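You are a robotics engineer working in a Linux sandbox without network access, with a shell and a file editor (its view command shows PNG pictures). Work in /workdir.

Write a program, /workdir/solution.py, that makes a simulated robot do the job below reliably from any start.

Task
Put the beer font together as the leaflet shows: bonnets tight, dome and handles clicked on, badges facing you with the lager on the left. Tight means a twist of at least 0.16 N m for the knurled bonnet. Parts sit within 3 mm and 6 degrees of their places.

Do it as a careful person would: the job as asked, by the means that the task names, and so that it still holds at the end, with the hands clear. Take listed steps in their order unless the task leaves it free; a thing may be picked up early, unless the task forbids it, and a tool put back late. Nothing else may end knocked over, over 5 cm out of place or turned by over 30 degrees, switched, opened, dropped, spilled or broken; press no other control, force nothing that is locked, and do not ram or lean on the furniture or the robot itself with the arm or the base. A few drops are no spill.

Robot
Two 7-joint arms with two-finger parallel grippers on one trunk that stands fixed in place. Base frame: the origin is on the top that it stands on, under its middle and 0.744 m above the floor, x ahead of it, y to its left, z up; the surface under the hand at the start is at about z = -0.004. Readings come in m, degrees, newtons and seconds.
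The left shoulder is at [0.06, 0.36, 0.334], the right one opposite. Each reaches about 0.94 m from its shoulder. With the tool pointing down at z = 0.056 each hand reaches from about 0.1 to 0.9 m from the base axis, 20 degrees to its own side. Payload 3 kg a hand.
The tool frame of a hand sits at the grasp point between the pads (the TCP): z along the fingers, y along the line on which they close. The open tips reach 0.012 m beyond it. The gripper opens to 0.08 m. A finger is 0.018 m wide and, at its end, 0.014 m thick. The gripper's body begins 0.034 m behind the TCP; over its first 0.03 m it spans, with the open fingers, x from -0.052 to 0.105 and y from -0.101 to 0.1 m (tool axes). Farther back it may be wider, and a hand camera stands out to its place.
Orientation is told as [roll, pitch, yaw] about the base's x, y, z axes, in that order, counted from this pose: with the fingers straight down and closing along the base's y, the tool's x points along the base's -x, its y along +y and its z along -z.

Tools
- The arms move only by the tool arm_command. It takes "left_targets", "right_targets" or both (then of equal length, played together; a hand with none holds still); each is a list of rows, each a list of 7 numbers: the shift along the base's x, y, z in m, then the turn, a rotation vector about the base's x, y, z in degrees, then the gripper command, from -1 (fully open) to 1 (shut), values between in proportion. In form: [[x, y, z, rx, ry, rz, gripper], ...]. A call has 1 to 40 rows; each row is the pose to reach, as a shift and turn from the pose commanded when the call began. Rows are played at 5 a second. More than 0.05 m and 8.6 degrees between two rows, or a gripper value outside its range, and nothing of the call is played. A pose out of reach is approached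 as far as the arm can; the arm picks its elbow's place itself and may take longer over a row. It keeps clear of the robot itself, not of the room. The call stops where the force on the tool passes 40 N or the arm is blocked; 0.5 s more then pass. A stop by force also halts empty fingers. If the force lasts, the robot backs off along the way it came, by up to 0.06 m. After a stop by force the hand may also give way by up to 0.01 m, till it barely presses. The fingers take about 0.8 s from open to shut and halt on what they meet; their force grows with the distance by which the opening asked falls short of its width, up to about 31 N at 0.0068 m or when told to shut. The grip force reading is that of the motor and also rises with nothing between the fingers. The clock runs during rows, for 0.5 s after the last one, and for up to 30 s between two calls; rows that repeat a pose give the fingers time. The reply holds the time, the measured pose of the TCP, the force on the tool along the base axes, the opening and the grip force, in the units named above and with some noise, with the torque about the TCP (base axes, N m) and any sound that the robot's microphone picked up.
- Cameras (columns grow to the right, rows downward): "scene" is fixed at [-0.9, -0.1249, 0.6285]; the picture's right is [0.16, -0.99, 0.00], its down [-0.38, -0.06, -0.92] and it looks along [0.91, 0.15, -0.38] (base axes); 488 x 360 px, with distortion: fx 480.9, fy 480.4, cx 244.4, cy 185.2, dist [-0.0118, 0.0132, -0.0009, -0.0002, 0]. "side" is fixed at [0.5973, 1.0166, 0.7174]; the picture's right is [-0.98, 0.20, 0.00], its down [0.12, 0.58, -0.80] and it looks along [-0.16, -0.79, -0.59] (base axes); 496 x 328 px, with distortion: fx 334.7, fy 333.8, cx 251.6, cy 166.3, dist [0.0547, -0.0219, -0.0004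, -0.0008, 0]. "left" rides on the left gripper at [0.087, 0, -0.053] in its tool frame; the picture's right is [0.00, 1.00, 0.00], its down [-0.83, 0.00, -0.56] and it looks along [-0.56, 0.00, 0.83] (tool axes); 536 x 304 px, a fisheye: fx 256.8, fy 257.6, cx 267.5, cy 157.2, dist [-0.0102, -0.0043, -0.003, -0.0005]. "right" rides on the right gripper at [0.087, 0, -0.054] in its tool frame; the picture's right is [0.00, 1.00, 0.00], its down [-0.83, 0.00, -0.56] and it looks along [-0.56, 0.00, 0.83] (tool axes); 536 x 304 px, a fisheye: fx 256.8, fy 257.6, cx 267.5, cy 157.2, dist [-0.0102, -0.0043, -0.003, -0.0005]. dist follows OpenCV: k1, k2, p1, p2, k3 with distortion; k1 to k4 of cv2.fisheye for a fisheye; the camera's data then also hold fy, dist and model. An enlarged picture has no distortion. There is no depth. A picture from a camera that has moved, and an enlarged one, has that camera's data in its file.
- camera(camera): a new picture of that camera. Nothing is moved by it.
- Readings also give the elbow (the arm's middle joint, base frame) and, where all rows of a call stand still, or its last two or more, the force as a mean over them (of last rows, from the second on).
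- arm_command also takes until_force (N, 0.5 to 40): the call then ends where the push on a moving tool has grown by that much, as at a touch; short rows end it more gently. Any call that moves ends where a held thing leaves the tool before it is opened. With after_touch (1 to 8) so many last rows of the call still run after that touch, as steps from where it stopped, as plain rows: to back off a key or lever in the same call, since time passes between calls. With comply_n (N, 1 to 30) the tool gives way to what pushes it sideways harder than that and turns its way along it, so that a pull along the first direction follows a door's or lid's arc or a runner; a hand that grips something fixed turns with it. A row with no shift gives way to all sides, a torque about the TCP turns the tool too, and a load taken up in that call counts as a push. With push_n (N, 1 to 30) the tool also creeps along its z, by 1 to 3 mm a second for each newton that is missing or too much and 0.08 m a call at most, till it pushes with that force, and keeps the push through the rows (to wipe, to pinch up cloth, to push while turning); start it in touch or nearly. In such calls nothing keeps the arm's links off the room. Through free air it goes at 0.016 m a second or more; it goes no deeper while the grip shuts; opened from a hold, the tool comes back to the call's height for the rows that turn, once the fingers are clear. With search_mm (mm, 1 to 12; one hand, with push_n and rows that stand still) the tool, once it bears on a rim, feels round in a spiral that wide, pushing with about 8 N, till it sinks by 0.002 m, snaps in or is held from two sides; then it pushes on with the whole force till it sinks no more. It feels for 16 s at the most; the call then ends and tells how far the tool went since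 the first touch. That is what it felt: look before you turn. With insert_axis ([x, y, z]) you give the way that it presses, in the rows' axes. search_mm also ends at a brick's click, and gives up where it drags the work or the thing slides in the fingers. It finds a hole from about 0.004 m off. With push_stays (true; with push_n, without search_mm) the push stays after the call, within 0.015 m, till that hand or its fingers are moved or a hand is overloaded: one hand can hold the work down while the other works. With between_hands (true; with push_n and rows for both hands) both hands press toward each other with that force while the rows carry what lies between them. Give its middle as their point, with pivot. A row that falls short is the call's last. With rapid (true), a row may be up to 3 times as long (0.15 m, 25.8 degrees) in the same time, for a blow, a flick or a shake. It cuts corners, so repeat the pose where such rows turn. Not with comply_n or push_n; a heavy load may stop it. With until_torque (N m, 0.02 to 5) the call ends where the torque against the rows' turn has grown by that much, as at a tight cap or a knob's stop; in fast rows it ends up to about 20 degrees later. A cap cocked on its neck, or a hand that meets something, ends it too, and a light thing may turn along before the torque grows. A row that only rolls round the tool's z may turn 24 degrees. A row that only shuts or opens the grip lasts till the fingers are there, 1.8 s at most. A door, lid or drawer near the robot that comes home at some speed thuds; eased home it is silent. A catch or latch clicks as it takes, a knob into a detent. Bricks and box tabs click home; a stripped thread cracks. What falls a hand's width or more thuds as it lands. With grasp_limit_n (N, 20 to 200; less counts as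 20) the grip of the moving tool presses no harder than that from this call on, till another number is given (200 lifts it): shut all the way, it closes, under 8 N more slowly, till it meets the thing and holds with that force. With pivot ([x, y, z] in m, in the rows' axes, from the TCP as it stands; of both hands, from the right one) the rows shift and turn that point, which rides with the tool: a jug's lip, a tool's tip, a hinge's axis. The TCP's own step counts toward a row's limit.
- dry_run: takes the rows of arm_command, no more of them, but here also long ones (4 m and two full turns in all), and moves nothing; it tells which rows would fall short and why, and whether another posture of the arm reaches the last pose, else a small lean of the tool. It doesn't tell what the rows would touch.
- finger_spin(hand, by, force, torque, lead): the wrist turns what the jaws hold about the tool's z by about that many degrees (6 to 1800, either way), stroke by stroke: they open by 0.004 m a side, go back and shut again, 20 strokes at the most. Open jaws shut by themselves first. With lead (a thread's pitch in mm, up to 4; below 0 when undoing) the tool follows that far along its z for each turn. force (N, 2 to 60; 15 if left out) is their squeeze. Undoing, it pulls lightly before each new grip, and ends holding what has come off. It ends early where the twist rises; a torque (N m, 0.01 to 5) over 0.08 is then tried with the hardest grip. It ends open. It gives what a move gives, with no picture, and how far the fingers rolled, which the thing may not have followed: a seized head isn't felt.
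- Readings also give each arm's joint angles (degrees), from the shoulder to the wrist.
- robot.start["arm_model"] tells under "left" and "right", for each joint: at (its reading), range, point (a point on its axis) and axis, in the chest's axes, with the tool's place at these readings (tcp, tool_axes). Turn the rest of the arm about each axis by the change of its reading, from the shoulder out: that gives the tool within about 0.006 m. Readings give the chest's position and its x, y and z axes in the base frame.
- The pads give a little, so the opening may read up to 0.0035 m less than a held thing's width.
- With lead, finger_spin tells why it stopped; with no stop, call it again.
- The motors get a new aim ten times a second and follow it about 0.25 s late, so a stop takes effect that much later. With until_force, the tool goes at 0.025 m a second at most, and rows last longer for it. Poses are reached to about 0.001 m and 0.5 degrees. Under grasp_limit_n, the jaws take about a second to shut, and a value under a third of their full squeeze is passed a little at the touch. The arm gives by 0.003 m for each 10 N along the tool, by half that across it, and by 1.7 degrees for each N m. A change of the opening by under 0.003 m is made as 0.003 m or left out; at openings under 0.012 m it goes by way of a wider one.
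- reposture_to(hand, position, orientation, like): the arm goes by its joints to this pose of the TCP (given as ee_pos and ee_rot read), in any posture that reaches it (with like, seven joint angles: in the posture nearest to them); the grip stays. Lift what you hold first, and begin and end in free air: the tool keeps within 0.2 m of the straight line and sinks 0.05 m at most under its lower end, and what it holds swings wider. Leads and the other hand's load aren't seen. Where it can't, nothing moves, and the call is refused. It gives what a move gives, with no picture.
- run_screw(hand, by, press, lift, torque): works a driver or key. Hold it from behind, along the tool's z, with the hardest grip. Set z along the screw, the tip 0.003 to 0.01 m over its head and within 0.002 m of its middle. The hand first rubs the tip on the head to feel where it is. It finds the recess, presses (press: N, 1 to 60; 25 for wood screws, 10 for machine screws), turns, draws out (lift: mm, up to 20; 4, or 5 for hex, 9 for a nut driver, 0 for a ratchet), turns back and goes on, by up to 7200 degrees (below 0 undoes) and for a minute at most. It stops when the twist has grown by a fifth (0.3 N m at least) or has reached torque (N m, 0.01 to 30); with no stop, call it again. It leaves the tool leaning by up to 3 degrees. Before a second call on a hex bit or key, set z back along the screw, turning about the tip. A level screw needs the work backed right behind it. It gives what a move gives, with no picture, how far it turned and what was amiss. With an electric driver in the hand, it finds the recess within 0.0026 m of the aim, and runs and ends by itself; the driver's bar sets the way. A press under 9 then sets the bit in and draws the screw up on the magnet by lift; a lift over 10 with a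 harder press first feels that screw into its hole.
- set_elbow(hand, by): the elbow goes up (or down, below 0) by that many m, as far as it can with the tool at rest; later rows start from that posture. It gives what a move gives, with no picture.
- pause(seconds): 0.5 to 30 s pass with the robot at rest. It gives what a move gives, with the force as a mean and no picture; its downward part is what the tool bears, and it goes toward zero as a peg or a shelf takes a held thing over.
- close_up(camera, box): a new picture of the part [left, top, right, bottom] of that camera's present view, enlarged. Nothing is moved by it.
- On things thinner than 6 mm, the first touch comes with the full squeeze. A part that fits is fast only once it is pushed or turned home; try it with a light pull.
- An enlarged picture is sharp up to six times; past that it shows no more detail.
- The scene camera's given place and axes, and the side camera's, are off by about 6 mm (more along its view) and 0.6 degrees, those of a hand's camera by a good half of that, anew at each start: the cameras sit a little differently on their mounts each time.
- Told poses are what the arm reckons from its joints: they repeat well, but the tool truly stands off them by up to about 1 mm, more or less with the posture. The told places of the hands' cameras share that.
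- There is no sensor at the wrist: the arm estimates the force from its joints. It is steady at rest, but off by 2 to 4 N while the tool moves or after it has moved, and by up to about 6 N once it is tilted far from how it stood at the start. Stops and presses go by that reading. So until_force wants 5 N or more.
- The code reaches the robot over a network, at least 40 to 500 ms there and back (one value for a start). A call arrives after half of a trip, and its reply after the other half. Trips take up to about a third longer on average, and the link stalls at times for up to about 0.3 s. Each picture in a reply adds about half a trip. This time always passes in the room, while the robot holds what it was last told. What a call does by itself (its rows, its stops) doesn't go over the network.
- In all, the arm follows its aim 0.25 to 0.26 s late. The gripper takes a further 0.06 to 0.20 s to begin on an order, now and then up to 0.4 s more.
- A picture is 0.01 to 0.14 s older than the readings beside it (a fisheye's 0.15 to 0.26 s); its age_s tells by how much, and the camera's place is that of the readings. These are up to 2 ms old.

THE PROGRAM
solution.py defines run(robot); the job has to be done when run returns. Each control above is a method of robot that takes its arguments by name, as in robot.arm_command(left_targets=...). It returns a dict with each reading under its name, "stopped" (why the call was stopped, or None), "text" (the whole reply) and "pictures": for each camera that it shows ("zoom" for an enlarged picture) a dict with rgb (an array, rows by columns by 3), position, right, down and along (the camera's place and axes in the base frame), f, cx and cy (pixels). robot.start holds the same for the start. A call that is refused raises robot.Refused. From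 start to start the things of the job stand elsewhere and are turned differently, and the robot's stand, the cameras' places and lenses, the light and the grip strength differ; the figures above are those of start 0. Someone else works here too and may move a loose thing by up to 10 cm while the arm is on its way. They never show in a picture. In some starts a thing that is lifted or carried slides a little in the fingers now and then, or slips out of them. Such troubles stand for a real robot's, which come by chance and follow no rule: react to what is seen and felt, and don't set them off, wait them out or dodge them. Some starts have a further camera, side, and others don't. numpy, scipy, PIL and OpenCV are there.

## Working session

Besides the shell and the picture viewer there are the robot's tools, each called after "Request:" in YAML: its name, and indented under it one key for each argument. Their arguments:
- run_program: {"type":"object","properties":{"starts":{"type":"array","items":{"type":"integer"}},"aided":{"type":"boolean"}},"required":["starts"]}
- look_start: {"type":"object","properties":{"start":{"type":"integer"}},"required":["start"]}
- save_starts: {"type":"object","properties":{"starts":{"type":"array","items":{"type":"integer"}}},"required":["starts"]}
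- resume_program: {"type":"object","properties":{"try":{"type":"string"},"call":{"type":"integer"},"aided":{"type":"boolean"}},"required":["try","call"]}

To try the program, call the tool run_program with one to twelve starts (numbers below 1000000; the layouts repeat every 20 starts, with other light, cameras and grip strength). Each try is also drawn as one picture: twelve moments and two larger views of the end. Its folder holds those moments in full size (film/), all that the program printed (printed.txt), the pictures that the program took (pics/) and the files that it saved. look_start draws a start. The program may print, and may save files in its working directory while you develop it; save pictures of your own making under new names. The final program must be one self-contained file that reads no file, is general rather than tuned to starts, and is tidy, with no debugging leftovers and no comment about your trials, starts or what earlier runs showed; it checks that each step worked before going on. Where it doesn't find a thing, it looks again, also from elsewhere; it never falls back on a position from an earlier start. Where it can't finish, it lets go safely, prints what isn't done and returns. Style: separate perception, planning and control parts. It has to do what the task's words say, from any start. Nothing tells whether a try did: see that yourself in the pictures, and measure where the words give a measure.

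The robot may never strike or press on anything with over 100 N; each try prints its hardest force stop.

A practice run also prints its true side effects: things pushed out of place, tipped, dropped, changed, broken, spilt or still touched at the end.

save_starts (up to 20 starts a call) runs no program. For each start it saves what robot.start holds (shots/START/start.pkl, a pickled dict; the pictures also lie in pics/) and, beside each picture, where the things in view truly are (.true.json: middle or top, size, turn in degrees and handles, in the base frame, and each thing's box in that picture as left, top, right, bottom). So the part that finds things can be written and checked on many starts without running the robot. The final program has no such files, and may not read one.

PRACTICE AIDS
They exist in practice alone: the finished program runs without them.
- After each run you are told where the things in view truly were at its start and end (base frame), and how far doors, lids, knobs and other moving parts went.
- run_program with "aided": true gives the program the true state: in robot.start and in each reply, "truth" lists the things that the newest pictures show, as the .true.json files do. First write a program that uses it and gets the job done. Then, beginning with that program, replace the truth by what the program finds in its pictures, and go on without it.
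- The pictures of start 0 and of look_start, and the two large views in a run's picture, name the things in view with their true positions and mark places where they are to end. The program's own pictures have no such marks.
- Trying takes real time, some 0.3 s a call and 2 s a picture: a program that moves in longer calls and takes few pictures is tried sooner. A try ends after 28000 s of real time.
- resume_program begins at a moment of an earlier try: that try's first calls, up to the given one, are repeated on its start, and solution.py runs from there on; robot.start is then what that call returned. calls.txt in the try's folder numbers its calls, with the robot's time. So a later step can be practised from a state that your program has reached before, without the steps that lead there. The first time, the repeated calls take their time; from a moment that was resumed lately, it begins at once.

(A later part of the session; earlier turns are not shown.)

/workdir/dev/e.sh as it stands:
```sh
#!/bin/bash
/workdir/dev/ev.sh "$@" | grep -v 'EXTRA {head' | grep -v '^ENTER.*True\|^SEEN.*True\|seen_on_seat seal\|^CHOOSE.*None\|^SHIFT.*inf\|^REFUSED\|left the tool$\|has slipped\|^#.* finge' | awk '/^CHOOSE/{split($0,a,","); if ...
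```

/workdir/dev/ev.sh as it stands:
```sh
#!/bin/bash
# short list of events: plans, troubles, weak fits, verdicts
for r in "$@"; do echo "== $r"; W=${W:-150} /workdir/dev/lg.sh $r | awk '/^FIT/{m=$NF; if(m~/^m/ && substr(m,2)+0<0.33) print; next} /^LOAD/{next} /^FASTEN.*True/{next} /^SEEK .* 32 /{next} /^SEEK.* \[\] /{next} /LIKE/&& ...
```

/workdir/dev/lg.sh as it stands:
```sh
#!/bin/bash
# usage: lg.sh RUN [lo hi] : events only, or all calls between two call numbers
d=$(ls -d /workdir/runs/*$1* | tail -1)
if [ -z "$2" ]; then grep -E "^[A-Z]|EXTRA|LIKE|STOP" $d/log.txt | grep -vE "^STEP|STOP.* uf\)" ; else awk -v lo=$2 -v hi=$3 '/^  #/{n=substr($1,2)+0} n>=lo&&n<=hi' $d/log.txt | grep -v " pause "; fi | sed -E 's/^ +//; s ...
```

Request:
run_program:
  starts: [151,153,154,155,156,157,158,159]

```text
start 151: the program ran to its end; ended at 1370 s after 696 calls; force stops 0; side effects: none; picture: runs/061_start151/film.png
truly, at the start (base frame, m): steel drip tray middle [0.322, 0.383, 0.006], turned 15.0 degrees; black drip grid middle [0.122, 0.023, 0.004], turned -89.0 degrees; red seat seal middle [0.238, 0.218, -0.002], turned -157.0 degrees; white piston middle [0.237, -0.044, 0.018], turned -176.0 degrees; yellow lager badge middle [0.345, -0.121, 0.032], turned -96.0 degrees; red seat seal middle [0.553, 0.021, -0.002], turned 151.0 degrees; white piston middle [0.228, -0.218, 0.018], turned 27.0 degrees; green cider badge middle [0.336, -0.218, 0.032], turned -96.0 degrees; knurled bonnet middle [0.463, 0.284, 0.001], turned 175.0 degrees; black tap handle middle [0.483, -0.161, 0.005], turned 54.0 degrees; knurled bonnet middle [0.461, 0.42, 0.001], turned 83.0 degrees; black tap handle middle [0.453, -0.206, 0.005], turned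 146.0 degrees; copper dome cap middle [0.371, 0.535, 0.008], turned 153.0 degrees; font leaflet middle [0.623, 0.357, 0.12], turned -98.0 degrees; pillar candle middle [0.952, -0.03, 0.168], turned 84.0 degrees; pillar candle middle [0.939, -0.159, 0.156], turned 84.0 degrees
truly, at the end (base frame, m): steel drip tray middle [0.318, 0.104, 0.012], turned -95.0 degrees; black drip grid middle [0.318, 0.104, 0.026], turned 85.0 degrees; red seat seal middle [0.353, 0.162, 0.181], turned -160.0 degrees; white piston middle [0.353, 0.162, 0.21], turned -23.0 degrees; yellow lager badge middle [0.426, 0.155, 0.23], turned -96.0 degrees; red seat seal middle [0.341, 0.04, 0.181], turned 56.0 degrees; white piston middle [0.341, 0.041, 0.21], turned -139.0 degrees; green cider badge middle [0.414, 0.033, 0.23], turned -95.0 degrees; knurled bonnet middle [0.341, 0.041, 0.2], turned 57.0 degrees; black tap handle middle [0.353, 0.162, 0.252], turned -155.0 degrees; knurled bonnet middle [0.353, 0.162, 0.2], turned -30.0 degrees; black tap handle middle [0.341, 0.041, 0.252], turned -152.0 degrees; copper dome cap middle [0.42, 0.094, 0.231], turned 29.0 degrees
drip tray: done
drip grid: done
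left seal: done
left piston: done
left bonnet: done
right seal: done
right piston: done
right bonnet: done
dome: done
lager badge: done
cider badge: done
left handle: done
right handle: done
The font is put together.

start 153: the program ran to its end; ended at 1420 s after 706 calls; force stops 0; side effects: none; picture: runs/061_start153/film.png
truly, at the start (base frame, m): steel drip tray middle [0.218, 0.549, 0.002], turned 53.0 degrees; black drip grid middle [0.161, -0.026, 0.0], turned 116.0 degrees; red seat seal middle [0.153, 0.163, -0.005], turned 39.0 degrees; white piston middle [0.263, -0.112, 0.015], turned 108.0 degrees; yellow lager badge middle [0.349, -0.046, 0.029], turned -84.0 degrees; red seat seal middle [0.224, 0.339, -0.005], turned -134.0 degrees; white piston middle [0.519, -0.157, 0.015], turned -158.0 degrees; green cider badge middle [0.36, -0.144, 0.029], turned -84.0 degrees; knurled bonnet middle [0.462, 0.22, -0.002], turned 35.0 degrees; black tap handle middle [0.42, 0.061, 0.002], turned 99.0 degrees; knurled bonnet middle [0.289, 0.364, -0.002], turned 151.0 degrees; black tap handle middle [0.515, -0.072, 0.002], turned -162.0 degrees; copper dome cap middle [0.379, 0.46, 0.004], turned -65.0 degrees; font leaflet middle [0.551, 0.513, 0.116], turned -84.0 degrees; pillar candle middle [0.937, 0.041, 0.153], turned 96.0 degrees; pillar candle middle [0.923, 0.17, 0.163], turned 96.0 degrees
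truly, at the end (base frame, m): steel drip tray middle [0.275, 0.167, 0.008], turned -84.0 degrees; black drip grid middle [0.274, 0.167, 0.023], turned -84.0 degrees; red seat seal middle [0.297, 0.231, 0.178], turned -125.0 degrees; white piston middle [0.311, 0.11, 0.207], turned 72.0 degrees; yellow lager badge middle [0.371, 0.239, 0.227], turned -84.0 degrees; red seat seal middle [0.311, 0.11, 0.178], turned 131.0 degrees; white piston middle [0.297, 0.232, 0.207], turned -82.0 degrees; green cider badge middle [0.385, 0.119, 0.227], turned -84.0 degrees; knurled bonnet middle [0.311, 0.11, 0.197], turned 108.0 degrees; black tap handle middle [0.311, 0.11, 0.25], turned 66.0 degrees; knurled bonnet middle [0.297, 0.232, 0.197], turned 159.0 degrees; black tap handle middle [0.297, 0.232, 0.25], turned -38.0 degrees; copper dome cap middle [0.378, 0.179, 0.228], turned -117.0 degrees
drip tray: done
drip grid: done
left seal: done
left piston: done
left bonnet: done
right seal: done
right piston: done
right bonnet: done
dome: done
lager badge: done
cider badge: done
left handle: done
right handle: done
The font is put together.

start 154: the program ran to its end; ended at 1367 s after 737 calls; force stops 0; side effects: none; picture: runs/061_start154/film.png
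truly, at the start (base frame, m): steel drip tray middle [0.248, 0.365, 0.01], turned 5.0 degrees; black drip grid middle [0.128, 0.063, 0.008], turned 93.0 degrees; red seat seal middle [0.37, 0.242, 0.003], turned 19.0 degrees; white piston middle [0.451, -0.195, 0.022], turned -136.0 degrees; yellow lager badge middle [0.273, -0.126, 0.036], turned -95.0 degrees; red seat seal middle [0.451, 0.414, 0.003], turned 131.0 degrees; white piston middle [0.104, -0.165, 0.022], turned -93.0 degrees; green cider badge middle [0.265, -0.222, 0.036], turned -95.0 degrees; knurled bonnet middle [0.501, 0.148, 0.006], turned 161.0 degrees; black tap handle middle [0.395, -0.099, 0.01], turned 13.0 degrees; knurled bonnet middle [0.374, 0.332, 0.006], turned 97.0 degrees; black tap handle middle [0.381, -0.174, 0.015], turned 51.0 degrees; copper dome cap middle [0.172, 0.266, 0.012], turned 89.0 degrees; pillar candle middle [0.867, -0.156, 0.162], turned 85.0 degrees; pillar candle middle [0.878, -0.026, 0.172], turned 85.0 degrees; font leaflet middle [0.594, 0.415, 0.122], turned -94.0 degrees
truly, at the end (base frame, m): steel drip tray middle [0.244, 0.099, 0.016], turned -95.0 degrees; black drip grid middle [0.243, 0.099, 0.03], turned 85.0 degrees; red seat seal middle [0.267, 0.038, 0.181], turned -109.0 degrees; white piston middle [0.277, 0.156, 0.21], turned -18.0 degrees; yellow lager badge middle [0.349, 0.149, 0.229], turned -95.0 degrees; red seat seal middle [0.277, 0.156, 0.181], turned 73.0 degrees; white piston middle [0.267, 0.038, 0.209], turned -53.0 degrees; green cider badge middle [0.338, 0.031, 0.229], turned -95.0 degrees; knurled bonnet middle [0.267, 0.038, 0.2], turned 89.0 degrees; black tap handle middle [0.267, 0.038, 0.251], turned -143.0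 degrees; knurled bonnet middle [0.277, 0.156, 0.2], turned -99.0 degrees; black tap handle middle [0.278, 0.156, 0.251], turned -112.0 degrees; copper dome cap middle [0.344, 0.091, 0.23], turned 154.0 degrees
drip tray: done
drip grid: done
left seal: done
left piston: done
left bonnet: done
right seal: done
right piston: done
right bonnet: done
dome: done
lager badge: done
cider badge: done
left handle: done
right handle: done
The font is put together.

start 155: the program ran to its end; ended at 1190 s after 681 calls; force stops 0; side effects: none; picture: runs/061_start155/film.png
truly, at the start (base frame, m): steel drip tray middle [0.159, 0.022, 0.004], turned -116.0 degrees; black drip grid middle [0.203, -0.218, 0.002], turned 83.0 degrees; red seat seal middle [0.144, -0.11, -0.003], turned -164.0 degrees; white piston middle [0.373, -0.153, 0.016], turned 80.0 degrees; yellow lager badge middle [0.375, -0.246, 0.03], turned -86.0 degrees; red seat seal middle [0.113, 0.163, -0.003], turned -171.0 degrees; white piston middle [0.595, -0.22, 0.016], turned -1.0 degrees; green cider badge middle [0.381, -0.34, 0.03], turned -86.0 degrees; knurled bonnet middle [0.582, 0.07, 0.0], turned 1.0 degrees; black tap handle middle [0.531, -0.13, 0.004], turned -39.0 degrees; knurled bonnet middle [0.323, 0.27, 0.0], turned 59.0 degrees; black tap handle middle [0.545, -0.272, 0.004], turned -23.0 degrees; copper dome cap middle [0.229, 0.263, 0.006], turned 5.0 degrees; font leaflet middle [0.599, 0.318, 0.117], turned -89.0 degrees
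truly, at the end (base frame, m): steel drip tray middle [0.313, -0.027, 0.01], turned 94.0 degrees; black drip grid middle [0.312, -0.026, 0.024], turned -86.0 degrees; white piston middle [0.344, -0.082, 0.2], turned 143.0 degrees; yellow lager badge middle [0.407, 0.037, 0.218], turned -86.0 degrees; white piston middle [0.336, 0.033, 0.2], turned 40.0 degrees; green cider badge middle [0.414, -0.078, 0.218], turned -86.0 degrees; knurled bonnet middle [0.344, -0.083, 0.19], turned -107.0 degrees; black tap handle middle [0.344, -0.082, 0.24], turned -180.0 degrees; knurled bonnet middle [0.337, 0.034, 0.19], turned 8.0 degrees; black tap handle middle [0.336, 0.033, 0.24], turned 103.0 degrees; copper dome cap middle [0.411, -0.02, 0.219], turned 39.0 degrees
drip tray: done
drip grid: done
left seal: done
left piston: done
left bonnet: done
right seal: done
right piston: done
right bonnet: done
dome: done
lager badge: done
cider badge: done
left handle: done
right handle: done
The font is put together.

start 156: the program ran to its end; ended at 1616 s after 733 calls; force stops 0; side effects: none; picture: runs/061_start156/film.png
truly, at the start (base frame, m): steel drip tray middle [0.119, 0.134, 0.01], turned 31.0 degrees; black drip grid middle [0.238, -0.21, 0.008], turned -58.0 degrees; red seat seal middle [0.364, 0.333, 0.003], turned 42.0 degrees; white piston middle [0.238, -0.045, 0.022], turned 48.0 degrees; yellow lager badge middle [0.352, -0.131, 0.035], turned -95.0 degrees; red seat seal middle [0.342, 0.382, 0.003], turned 92.0 degrees; white piston middle [0.471, -0.302, 0.022], turned -94.0 degrees; green cider badge middle [0.344, -0.225, 0.035], turned -95.0 degrees; knurled bonnet middle [0.47, 0.282, 0.006], turned -33.0 degrees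; black tap handle middle [0.5, -0.061, 0.01], turned -76.0 degrees; knurled bonnet middle [0.499, 0.362, 0.006], turned 82.0 degrees; black tap handle middle [0.495, -0.165, 0.01], turned 30.0 degrees; copper dome cap middle [0.33, 0.479, 0.012], turned -115.0 degrees; font leaflet middle [0.673, 0.416, 0.131], turned -95.0 degrees
truly, at the end (base frame, m): steel drip tray middle [0.324, 0.095, 0.016], turned -95.0 degrees; black drip grid middle [0.323, 0.095, 0.03], turned 85.0 degrees; red seat seal middle [0.346, 0.035, 0.178], turned -160.0 degrees; white piston middle [0.345, 0.034, 0.205], turned -38.0 degrees; yellow lager badge middle [0.426, 0.145, 0.224], turned -95.0 degrees; red seat seal middle [0.356, 0.151, 0.178], turned -46.0 degrees; white piston middle [0.355, 0.151, 0.205], turned -154.0 degrees; green cider badge middle [0.416, 0.029, 0.224], turned -95.0 degrees; knurled bonnet middle [0.346, 0.035, 0.196], turned -88.0 degrees; black tap handle middle [0.345, 0.034, 0.246], turned -121.0 degrees; knurled bonnet middle [0.356, 0.151, 0.196], turned -141.0 degrees; black tap handle middle [0.355, 0.151, 0.246], turned -173.0 degrees; copper dome cap middle [0.421, 0.087, 0.225], turned -170.0 degrees
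drip tray: done
drip grid: done
left seal: the seal is not where it was
left seal: done
left piston: done
left bonnet: done
right seal: the fingers meet something
right seal: the fingers meet something
right seal: the seal lies otherwise than it seemed
right seal: the seal is out of reach where it seems to be
right seal: done
right piston: done
right bonnet: done
dome: done
lager badge: done
cider badge: done
left handle: done
right handle: done
The font is put together.

start 157: the program ran to its end; ended at 1584 s after 724 calls; force stops 0; side effects: none; picture: runs/061_start157/film.png
truly, at the start (base frame, m): steel drip tray middle [0.169, 0.171, 0.01], turned -55.0 degrees; black drip grid middle [0.221, -0.377, 0.008], turned -106.0 degrees; red seat seal middle [0.435, 0.118, 0.002], turned 134.0 degrees; white piston middle [0.462, -0.247, 0.024], turned -109.0 degrees; yellow lager badge middle [0.334, -0.332, 0.039], turned -86.0 degrees; red seat seal middle [0.113, -0.086, 0.002], turned -172.0 degrees; white piston middle [0.354, -0.527, 0.024], turned 153.0 degrees; green cider badge middle [0.341, -0.44, 0.039], turned -86.0 degrees; knurled bonnet middle [0.339, 0.052, 0.005], turned -98.0 degrees; black tap handle middle [0.367, -0.281, 0.02], turned -6.0 degrees; knurled bonnet middle [0.366, 0.137, 0.005], turned 10.0 degrees; black tap handle middle [0.462, -0.345, 0.015], turned 43.0 degrees; copper dome cap middle [0.331, 0.271, 0.012], turned -46.0 degrees; font leaflet middle [0.573, 0.25, 0.13], turned -86.0 degrees
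truly, at the end (base frame, m): steel drip tray middle [0.27, -0.121, 0.016], turned 93.0 degrees; black drip grid middle [0.269, -0.12, 0.032], turned 93.0 degrees; red seat seal middle [0.297, -0.051, 0.203], turned 87.0 degrees; white piston middle [0.306, -0.184, 0.235], turned -27.0 degrees; yellow lager badge middle [0.378, -0.046, 0.256], turned -86.0 degrees; red seat seal middle [0.306, -0.185, 0.203], turned -138.0 degrees; white piston middle [0.297, -0.051, 0.235], turned -98.0 degrees; green cider badge middle [0.387, -0.18, 0.256], turned -86.0 degrees; knurled bonnet middle [0.306, -0.185, 0.224], turned -107.0 degrees; black tap handle middle [0.306, -0.184, 0.281], turned -65.0 degrees; knurled bonnet middle [0.297, -0.051, 0.224], turned -145.0 degrees; black tap handle middle [0.297, -0.051, 0.281], turned 99.0 degrees; copper dome cap middle [0.382, -0.113, 0.257], turned 58.0 degrees
drip tray: done
drip grid: done
left seal: done
left piston: done
left bonnet: done
right seal: done
right piston: done
right bonnet: done
dome: done
lager badge: done
cider badge: done
left handle: done
right handle: done
The font is put together.

start 158: the program ran to its end; ended at 1171 s after 683 calls; force stops 0; side effects: none; picture: runs/061_start158/film.png
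truly, at the start (base frame, m): steel drip tray middle [0.111, 0.162, 0.003], turned -42.0 degrees; black drip grid middle [0.216, -0.279, 0.001], turned 37.0 degrees; red seat seal middle [0.388, 0.126, -0.005], turned 13.0 degrees; white piston middle [0.407, -0.228, 0.026], turned -7.0 degrees; yellow lager badge middle [0.367, -0.236, 0.029], turned -89.0 degrees; red seat seal middle [0.415, 0.359, -0.005], turned 127.0 degrees; white piston middle [0.339, -0.12, 0.022], turned 71.0 degrees; green cider badge middle [0.369, -0.335, 0.029], turned -89.0 degrees; knurled bonnet middle [0.395, 0.287, -0.002], turned 24.0 degrees; black tap handle middle [0.535, -0.193, 0.002], turned 22.0 degrees; knurled bonnet middle [0.405, 0.198, -0.002], turned -46.0 degrees; black tap handle middle [0.536, -0.285, 0.002], turned 170.0 degrees; copper dome cap middle [0.304, 0.36, 0.005], turned -171.0 degrees; font leaflet middle [0.632, 0.321, 0.118], turned -89.0 degrees
truly, at the end (base frame, m): steel drip tray middle [0.313, -0.016, 0.009], turned 91.0 degrees; black drip grid middle [0.312, -0.016, 0.024], turned 91.0 degrees; red seat seal middle [0.343, -0.077, 0.18], turned 77.0 degrees; white piston middle [0.341, 0.046, 0.21], turned -90.0 degrees; yellow lager badge middle [0.415, 0.047, 0.229], turned -89.0 degrees; red seat seal middle [0.341, 0.046, 0.18], turned 49.0 degrees; white piston middle [0.343, -0.077, 0.209], turned 143.0 degrees; green cider badge middle [0.418, -0.076, 0.229], turned -89.0 degrees; knurled bonnet middle [0.344, -0.077, 0.199], turned 45.0 degrees; black tap handle middle [0.343, -0.077, 0.252], turned -156.0 degrees; knurled bonnet middle [0.341, 0.046, 0.199], turned -15.0 degrees; black tap handle middle [0.342, 0.046, 0.253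], turned 144.0 degrees; copper dome cap middle [0.417, -0.014, 0.23], turned -40.0 degrees
drip tray: done
drip grid: the fingers did not close on the grid
drip grid: the grid is not where it was
drip grid: done
left seal: done
left piston: done
left bonnet: done
right seal: done
right piston: done
right bonnet: done
dome: done
lager badge: done
cider badge: done
left handle: done
right handle: done
The font is put together.

start 159: the program ran to its end; ended at 1119 s after 638 calls; force stops 0; side effects: none; picture: runs/061_start159/film.png
truly, at the start (base frame, m): steel drip tray middle [0.299, 0.411, 0.003], turned 179.0 degrees; black drip grid middle [0.157, -0.124, 0.001], turned -23.0 degrees; red seat seal middle [0.487, -0.097, -0.005], turned -14.0 degrees; white piston middle [0.434, -0.309, 0.027], turned 143.0 degrees; yellow lager badge middle [0.35, -0.151, 0.031], turned -95.0 degrees; red seat seal middle [0.516, 0.023, -0.005], turned 36.0 degrees; white piston middle [0.519, -0.04, 0.017], turned -84.0 degrees; green cider badge middle [0.341, -0.253, 0.031], turned -95.0 degrees; knurled bonnet middle [0.283, 0.221, -0.001], turned -10.0 degrees; black tap handle middle [0.477, -0.162, 0.008], turned 67.0 degrees; knurled bonnet middle [0.446, 0.268, -0.001], turned -16.0 degrees; black tap handle middle [0.504, -0.291, 0.003], turned 137.0 degrees; copper dome cap middle [0.358, 0.292, 0.005], turned 118.0 degrees; font leaflet middle [0.654, 0.387, 0.118], turned -98.0 degrees
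truly, at the end (base frame, m): steel drip tray middle [0.317, 0.071, 0.009], turned 85.0 degrees; black drip grid middle [0.318, 0.071, 0.025], turned 85.0 degrees; red seat seal middle [0.354, 0.132, 0.187], turned -143.0 degrees; white piston middle [0.354, 0.133, 0.218], turned 29.0 degrees; yellow lager badge middle [0.431, 0.126, 0.238], turned -95.0 degrees; red seat seal middle [0.344, 0.005, 0.187], turned -118.0 degrees; white piston middle [0.343, 0.004, 0.217], turned -99.0 degrees; green cider badge middle [0.42, -0.002, 0.238], turned -95.0 degrees; knurled bonnet middle [0.354, 0.132, 0.207], turned -88.0 degrees; black tap handle middle [0.343, 0.004, 0.262], turned 142.0 degrees; knurled bonnet middle [0.343, 0.005, 0.207], turned -148.0 degrees; black tap handle middle [0.354, 0.133, 0.262], turned 138.0 degrees; copper dome cap middle [0.426, 0.062, 0.239], turned 101.0 degrees
drip tray: done
drip grid: done
left seal: done
left piston: done
left bonnet: done
right seal: done
right piston: done
right bonnet: done
dome: done
lager badge: done
cider badge: done
left handle: done
right handle: done
The font is put together.
```

```bash
cd /workdir; for r in runs/061*; do echo "== $r"; awk -v r=$r '/^STEP/{s=$3" "$4} /heard.*snap/{c[s]++} END{for(k in c) printf " %s=%d", k, c[k]; print ""}' $r/log.txt; grep -E "^(FASTEN.*(dome|handle)|MEND (dome|handle))" $r/log.txt | cut -c1-40 | tr '\n' ';'; echo; done; dev/e.sh 061_start156 | head -60
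```

```text
== runs/061_start151
 right handle=1 dome =1 left handle=1
FASTEN dome False;MEND dome left 0.0 0.21526481303129122;FASTEN dome True;FASTEN left handle True;FASTEN right handle False;MEND handle right 0.0 0.0110579342814322;FASTEN right handle True;
== runs/061_start153
 right handle=1 dome =1 left handle=1
FASTEN dome False;MEND dome left 0.0 0.5250872309494055;FASTEN dome True;FASTEN left handle True;FASTEN right handle False;MEND handle left 0.0 0.2801905890604826;FASTEN right handle True;
== runs/061_start154
 right handle=1 dome =1 left handle=1
FASTEN dome False;MEND dome right 0.0 0.18966600632044825;FASTEN dome True;FASTEN left handle True;FASTEN right handle True;
== runs/061_start155
 right handle=1 dome =1 left handle=1
FASTEN dome False;MEND dome right 0.0 0.19667887362151268;FASTEN dome True;FASTEN left handle True;FASTEN right handle False;MEND handle left 0.0 0.01528202661856257;FASTEN right handle True;
== runs/061_start156
 right handle=1 dome =1 left handle=1
FASTEN dome False;MEND dome left 0.0 0.21256868242363686;FASTEN dome True;FASTEN left handle True;FASTEN right handle False;MEND handle right 0.0 0.0167071317590988;FASTEN right handle True;
== runs/061_start157
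 right handle=1 dome =1 left handle=1
FASTEN dome False;MEND dome right 0.0 0.28213914289832726;FASTEN dome True;FASTEN left handle True;FASTEN right handle False;MEND handle left 0.0 0.00289217381070127;FASTEN right handle True;
== runs/061_start158
 right handle=1 dome =1 left handle=1
FASTEN dome False;MEND dome right 0.0 0.19777032714299508;FASTEN dome True;FASTEN left handle True;MEND handle right 0.0 0.0110779483155476;FASTEN right handle False;MEND handle left 0.0 0.01182826753626272;FASTEN right handle True;
== runs/061_start159
 right handle=1 dome =1 left handle=1
FASTEN dome False;MEND dome left 0.0 0.1922069394251837;FASTEN dome True;FASTEN left handle True;FASTEN right handle False;MEND handle right 0.0 0.0052927481438100;FASTEN right handle True;
== 061_start156
FIT10 seen_on_seat grid g0.16>0.32 m0.32
FIT11 inspect seal g0.09>0.41 m-0.00
 seal is not where it was
SEEK seal 8 [(0.79,[293,292,4],-0.39)]
ENTER left piston False [0.36 -0.26 49.62] 
#271 r 3x[0,0,0] push_n=10 search_mm=4 insert_axis=[0,0,-1] [355.3,150.5,223.1] F [2.3,-0.6,-0.2] w 10.2 31.0  STOP row 3 (right hand): it sank 
SHIFT seal 17.61 (right,6.5,[0.31,0.3,0.01])
CHOOSE @324 right seal (right,tilt,-110,6.5,1.4,0.028)
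 fingers meet something
SHIFT seal 18.36 (right,(6.5),[0.31,0.3,0.01])
CHOOSE @339 right seal (right,tilt,110,6.5,2.2,0.028)
 fingers meet something
SHIFT seal 21.96 (right,(7.1),[0.31,0.3,0.01])
CHOOSE @351 right seal (right,tilt,110,7.1,5.2,0.028)
 seal lies otherwise than it seemed
 seal is out of reach
SEEK seal 8 [(0.69,[293,292,9],1.0)]
ENTER right piston False [-0.59 -0.09 50.29] 
FASTEN dome False
MEND dome left 0.0 0.21
#594 l 3x[0,0,0] push_n=10 search_mm=4 insert_axis=[0,0,-1] [424.6,145.4,242.2] F [2.7,-0.8,5.1] w 7.4 31.5  EXTRA {the left tool went since th
READ True
FASTEN right handle False
SEEN right handle (False,[-0.56,-0.12,3.06],)
MEND handle right 0.0 0.01
```

```bash
cd /workdir; W=170 dev/lg.sh 061_start156 322 400 | head -90; W=170 dev/lg.sh 061_start156 585 600; dev/e.sh 061_start158 | head -30
```

```text
#322 l 4x[0.0,0.0,40.0] uf=12 [355.9,150.5,279.5] F [-0.5,-0.4,-2.4] w 45.4 0.0  
FIT27 seen_on_seat bonnet [-0.37 0.14 1.13] [-1.08 0.34 -0.02] s1.000 g0.58>0.63 m0.63
SEEN left bonnet (True,([0.44,0.01,-1.2]),'')
STEP @324 right seal
SHIFT seal 17.612510816863534 ('right',6.5,([0.31,0.3 ,0.01]))
CHOOSE @324 right seal ('right','tilt',-110,6.5,1.4,0.028) 7s
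#325 r 3x[0.0,0.0,0.0] [146.4,-847.8,467.9] F [0.7,-0.7,-0.4] w 28.5 0.1  
#326 repos l [466.5,526.6,375.0] F [0.4,-0.4,-1.3] w 45.4 0.1 [-23,-20,0,134,0,67,-5]  
#327 repos l [146.1,847.9,467.8] F [1.5,0.9,-2.2] w 45.4 0.0 [-80,-12,0,112,0,80,0]  
#328 repos r [599.6,-405.7,311.2] F [1.3,-1.4,0.5] w 28.5 0.2 [-27,6,28,113,-19,73,-34]  
#329 repos r [257.7,225.8,398.0] F [-1.4,-1.9,1.1] w 28.5 0.0 [17,29,71,89,-30,86,-67]  
#330 repos r [285.9,301.9,97.0] F [0.4,-0.1,0.8] w 28.5 0.0 [35,60,50,83,-50,66,-60]  
#333 r 5x[1.4,-4.2,-49.8] uf=12 [287.9,297.7,47.1] F [1.1,-2.4,2.0] w 28.5 0.1  
FIT28 inspect seal [-0.48 0.43 1.56] [0.49 1. -8.06] s1.000 g0.42>0.66 m0.77
#336 r 2x[-2.6,-4.7,-1.5] [284.7,292.5,46.3] F [-0.3,0.5,1.4] w 28.5 0.0  
#337 r 8x[2.4,-0.1,-35.9] uf=7 [287.1,292.8,11.7] F [0.6,-0.6,3.1] w 28.5 0.1  STOP row 8 (right uf) 
#338 r 1x[0.0,0.0,1.0] [287.3,292.5,12.9] F [0.2,0.9,1.9] w 28.5 0.1  
SETBACK the fingers meet something
#339 r 4x[0.2,4.9,34.5] uf=12 [287.3,297.7,46.6] F [1.9,-3.2,0.7] w 28.5 0.2  
SHIFT seal 18.365147891211667 ('right',(6.5),([0.31,0.3 ,0.01]))
CHOOSE @339 right seal ('right','tilt',110,6.5,2.2,0.028) 9s
#340 repos r [254.1,220.4,354.7] F [-1.1,-0.6,0.2] w 28.5 0.0 [19,24,63,97,-24,77,-28]  
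#341 repos r [254.2,220.7,105.0] F [-1.2,-2.0,1.6] w 28.5 0.0 [28,44,48,108,-44,54,-15]  
#342 repos r [281.6,293.0,96.2] F [0.3,-1.0,1.5] w 28.5 0.0 [49,45,27,93,-31,48,103]  
#345 r 6x[3.2,0.0,-50.5] uf=12 [284.6,292.9,44.9] F [-1.0,-1.2,1.4] w 28.5 0.0  
FIT29 inspect seal [-0.27 -0.11 -0.51] [-0.28 8.49 4.42] s1.000 g0.18>0.17 m0.69
#348 r 2x[7.6,1.8,1.1] [292.3,294.8,46.3] F [-0.1,-2.5,0.9] w 28.5 0.1  
#349 r 8x[-3.7,-1.3,-35.8] uf=7 [288.7,294.1,13.4] F [-0.5,-3.0,2.5] w 28.5 0.0  STOP row 8 (right uf) 
#350 r 1x[0.0,0.0,1.0] [288.7,293.8,14.4] F [0.4,-1.1,1.8] w 28.5 0.1  
SETBACK the fingers meet something
#351 r 4x[-3.9,-1.1,31.3] uf=12 [285.2,293.2,46.3] F [0.5,-1.4,2.2] w 28.5 0.1  
SHIFT seal 21.966262637065356 ('right',(7.1),([0.31,0.3 ,0.01]))
CHOOSE @351 right seal ('right','tilt',110,7.1,5.2,0.028) 8s
#352 repos r [297.7,296.5,96.1] F [0.8,-2.6,0.2] w 28.5 0.0 [48,48,26,86,-18,54,98]  
#355 r 5x[-5.3,-1.7,-49.3] uf=12 [292.6,294.6,47.4] F [0.5,-0.3,1.6] w 28.5 0.0  
FIT30 inspect seal [-1.11 0.17 1.41] [-3.03 -8.18 14.43] s1.000 g0.09>0.15 m0.72
SETBACK the seal lies otherwise than it seemed
SHIFT seal inf None
CHOOSE @357 right seal None 2s
SETBACK the seal is out of reach where it seems to be
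#358 repos r [487.1,290.4,364.5] F [0.3,0.0,1.7] w 28.5 0.0 [37,35,26,73,-11,57,86]  
#359 repos r [692.7,-422.2,336.1] F [-0.5,-2.7,2.8] w 28.5 0.1 [-15,18,12,94,-8,72,48]  
#360 repos r [145.5,-847.9,467.5] F [0.9,-1.5,0.5] w 28.5 0.2 [-80,-12,0,112,0,80,0]  
#361 repos l [415.6,395.8,301.6] F [0.7,0.4,-1.6] w 45.4 0.1 [-4,-20,0,142,-3,76,-6]  
#362 repos l [341.8,263.8,254.0] F [0.9,0.5,-1.4] w 45.4 0.0 [21,-23,1,152,-4,76,-7]  
#368 repos l [342.0,264.2,254.1] F [0.9,0.5,-1.3] w 45.4 0.0 [20,-23,1,152,-4,76,-7]  
SEEK seal 8 [(0.69,[293.0,292.0,9.0],1.0)] 1s
CHOOSE @373 right seal ('right','tilt',0,0.0,1.46,0.028) 2s
#374 repos l [321.1,735.0,409.7] F [-0.3,-0.2,-1.1] w 45.4 0.1 [-56,-14,1,122,0,79,-2]  
#375 repos l [144.8,848.8,467.6] F [-0.5,0.3,-1.7] w 45.4 0.1 [-81,-12,0,112,0,80,0]  
#376 repos r [680.8,-425.4,499.9] F [0.0,-0.2,1.4] w 28.5 0.0 [-19,16,20,73,-13,94,-86]  
#377 repos r [624.0,-8.2,500.3] F [-1.1,-1.7,-0.1] w 28.5 0.1 [16,28,29,58,-19,100,-129]  
#378 repos r [292.8,291.4,105.8] F [2.0,-0.3,-0.8] w 28.5 0.0 [45,46,30,92,-28,50,-164]  
#381 r 5x[0.1,0.3,-49.4] uf=12 [292.7,291.7,57.1] F [-0.2,-0.1,0.3] w 28.5 0.1  
FIT31 inspect seal [-0.06 -0.05 6.37] [-0.13 -1.67 -0.1] s1.000 g0.10>0.76 m0.75
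#384 r 1x[0.3,1.3,-6.4] [293.6,293.7,50.4] F [0.3,-1.4,2.5] w 28.5 0.0  
#385 r 8x[-0.3,-1.0,-36.0] uf=7 [293.0,293.1,15.5] F [2.7,-0.9,0.3] w 28.5 0.1  
#386 r 3x[0.0,0.0,0.0] grasp_limit_n=20 [293.1,293.0,15.2] F [2.7,-1.0,0.5] w 9.6 18.8  
#387 r 4x[0.3,1.0,35.0] [293.5,293.6,49.8] F [-0.6,-2.3,0.1] w 9.6 18.5  
#388 r 5x[0.3,1.1,40.0] [293.7,294.4,89.6] F [0.9,-0.5,-1.3] w 9.6 18.8  
FIT32 check_load seal [-0.2 0.09 -0.06] [-0. 0.01 -0.] s0.989 g0.18>0.63 m0.53
LOAD 
#391 repos r [336.1,176.2,445.8] F [-0.1,-0.8,0.0] w 9.6 18.4 [44,11,23,89,-10,85,-77]  
#392 repos r [344.8,33.6,283.4] F [1.1,-1.9,-0.1] w 9.6 18.6 [52,-7,3,134,0,53,19]  
#395 r 4x[0.1,0.1,-39.9] uf=12 [345.1,34.2,244.0] F [1.4,-1.8,1.5] w 9.6 18.6  
FIT33 font_near font [-0.7 0.22 -0.17] [0.01 0. 0.] s1.000 g0.24>0.57 
FIT34 check_load seal [-0.05 -0.23 0.23] [-0. -0.06 -0.] s0.992 g0.26>0.68 m0.53
LOAD 
#399 r 2x[0.3,0.7,-21.6] uf=12 [345.4,34.6,222.2] F [-1.0,-0.9,1.1] w 9.6 18.7  
#400 r 1x[-0.2,-0.1,-4.4] uf=12 [345.4,34.7,217.9] F [0.3,-1.2,3.0] w 9.6 18.5  
#587 l 4x[0.4,1.1,-39.5] uf=12 [426.8,145.0,283.1] F [0.5,0.6,-0.7] w 7.4 31.2  
FIT57 font_near font [0.24 -0.55 -0.22] [-0. -0. -0.] s1.000 g0.38>0.54 
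FIT58 check_load lager badge [0.07 0.39 0.38] [0.1 0.05 0.02] s0.997 g0.31>0.75 m0.64
LOAD 
#591 l 2x[-0.9,0.3,-21.5] uf=12 [425.7,146.1,261.6] F [-0.3,1.2,-1.9] w 7.4 31.3  
#592 l 1x[-0.0,-1.1,-4.7] uf=12 [426.6,145.0,256.6] F [1.6,0.3,-1.5] w 7.4 31.6  
#593 l 12x[0.0,0.0,-26.3] uf=7 [426.5,144.6,252.3] F [0.9,0.0,-0.1] w 7.4 31.1  STOP row 5 (left uf) 
#594 l 3x[0.0,0.0,0.0] push_n=10 search_mm=4 insert_axis=[0,0,-1] [424.6,145.4,242.2] F [2.7,-0.8,5.1] w 7.4 31.5  EXTRA {'the left tool went since the first touch': [-0.
#595 l 6x[0.0,0.0,-11.6] uf=7 [424.7,146.1,242.1] F [1.8,0.2,-1.3] w 7.4 30.9  STOP row 3 (left uf) 
ENTER lager badge True [-0.12 1.47 -0.5] 
#596 l 2x[-0.0,-0.8,1.0] [424.7,146.3,242.8] F [3.2,0.5,-2.5] w 7.4 30.6  
FASTEN lager badge True
#597 l 3x[0.0,0.0,0.0] [423.6,146.1,242.6] F [-0.3,1.6,-1.9] w 22.4 0.1  
#598 l 4x[-1.1,0.9,34.5] uf=12 [422.4,146.3,277.6] F [0.2,0.7,-1.6] w 22.4 0.1  
== 061_start158
#102 r 3x[0,0,0] push_n=8 search_mm=4 insert_axis=[0,0,-1] [268,-19.4,16.6] F [1.4,0,0.7] w 2.7 38.5  STOP row 3 (right hand): it sank and b
 fingers did not close on the grid
SHIFT grid 5.37 (left,(0.8),[0.13,-0.12,-0.01])
FIT7 inspect grid g0.00>0.04 m0.06
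 grid is not where it was
SEEK grid 8 [(0.46,[209,-224,-1],1.0)]
FIT12 seen_on_seat grid g0.22>0.32 m0.32
ENTER left piston False [-0.25 -0.41 48.93] 
FASTEN dome False
MEND dome right 0.0 0.19
READ True
SEEN left handle (False,[-0.36,0.,2.16],)
MEND handle right 0.0 0.01
FASTEN right handle False
MEND handle left 0.0 0.01
```

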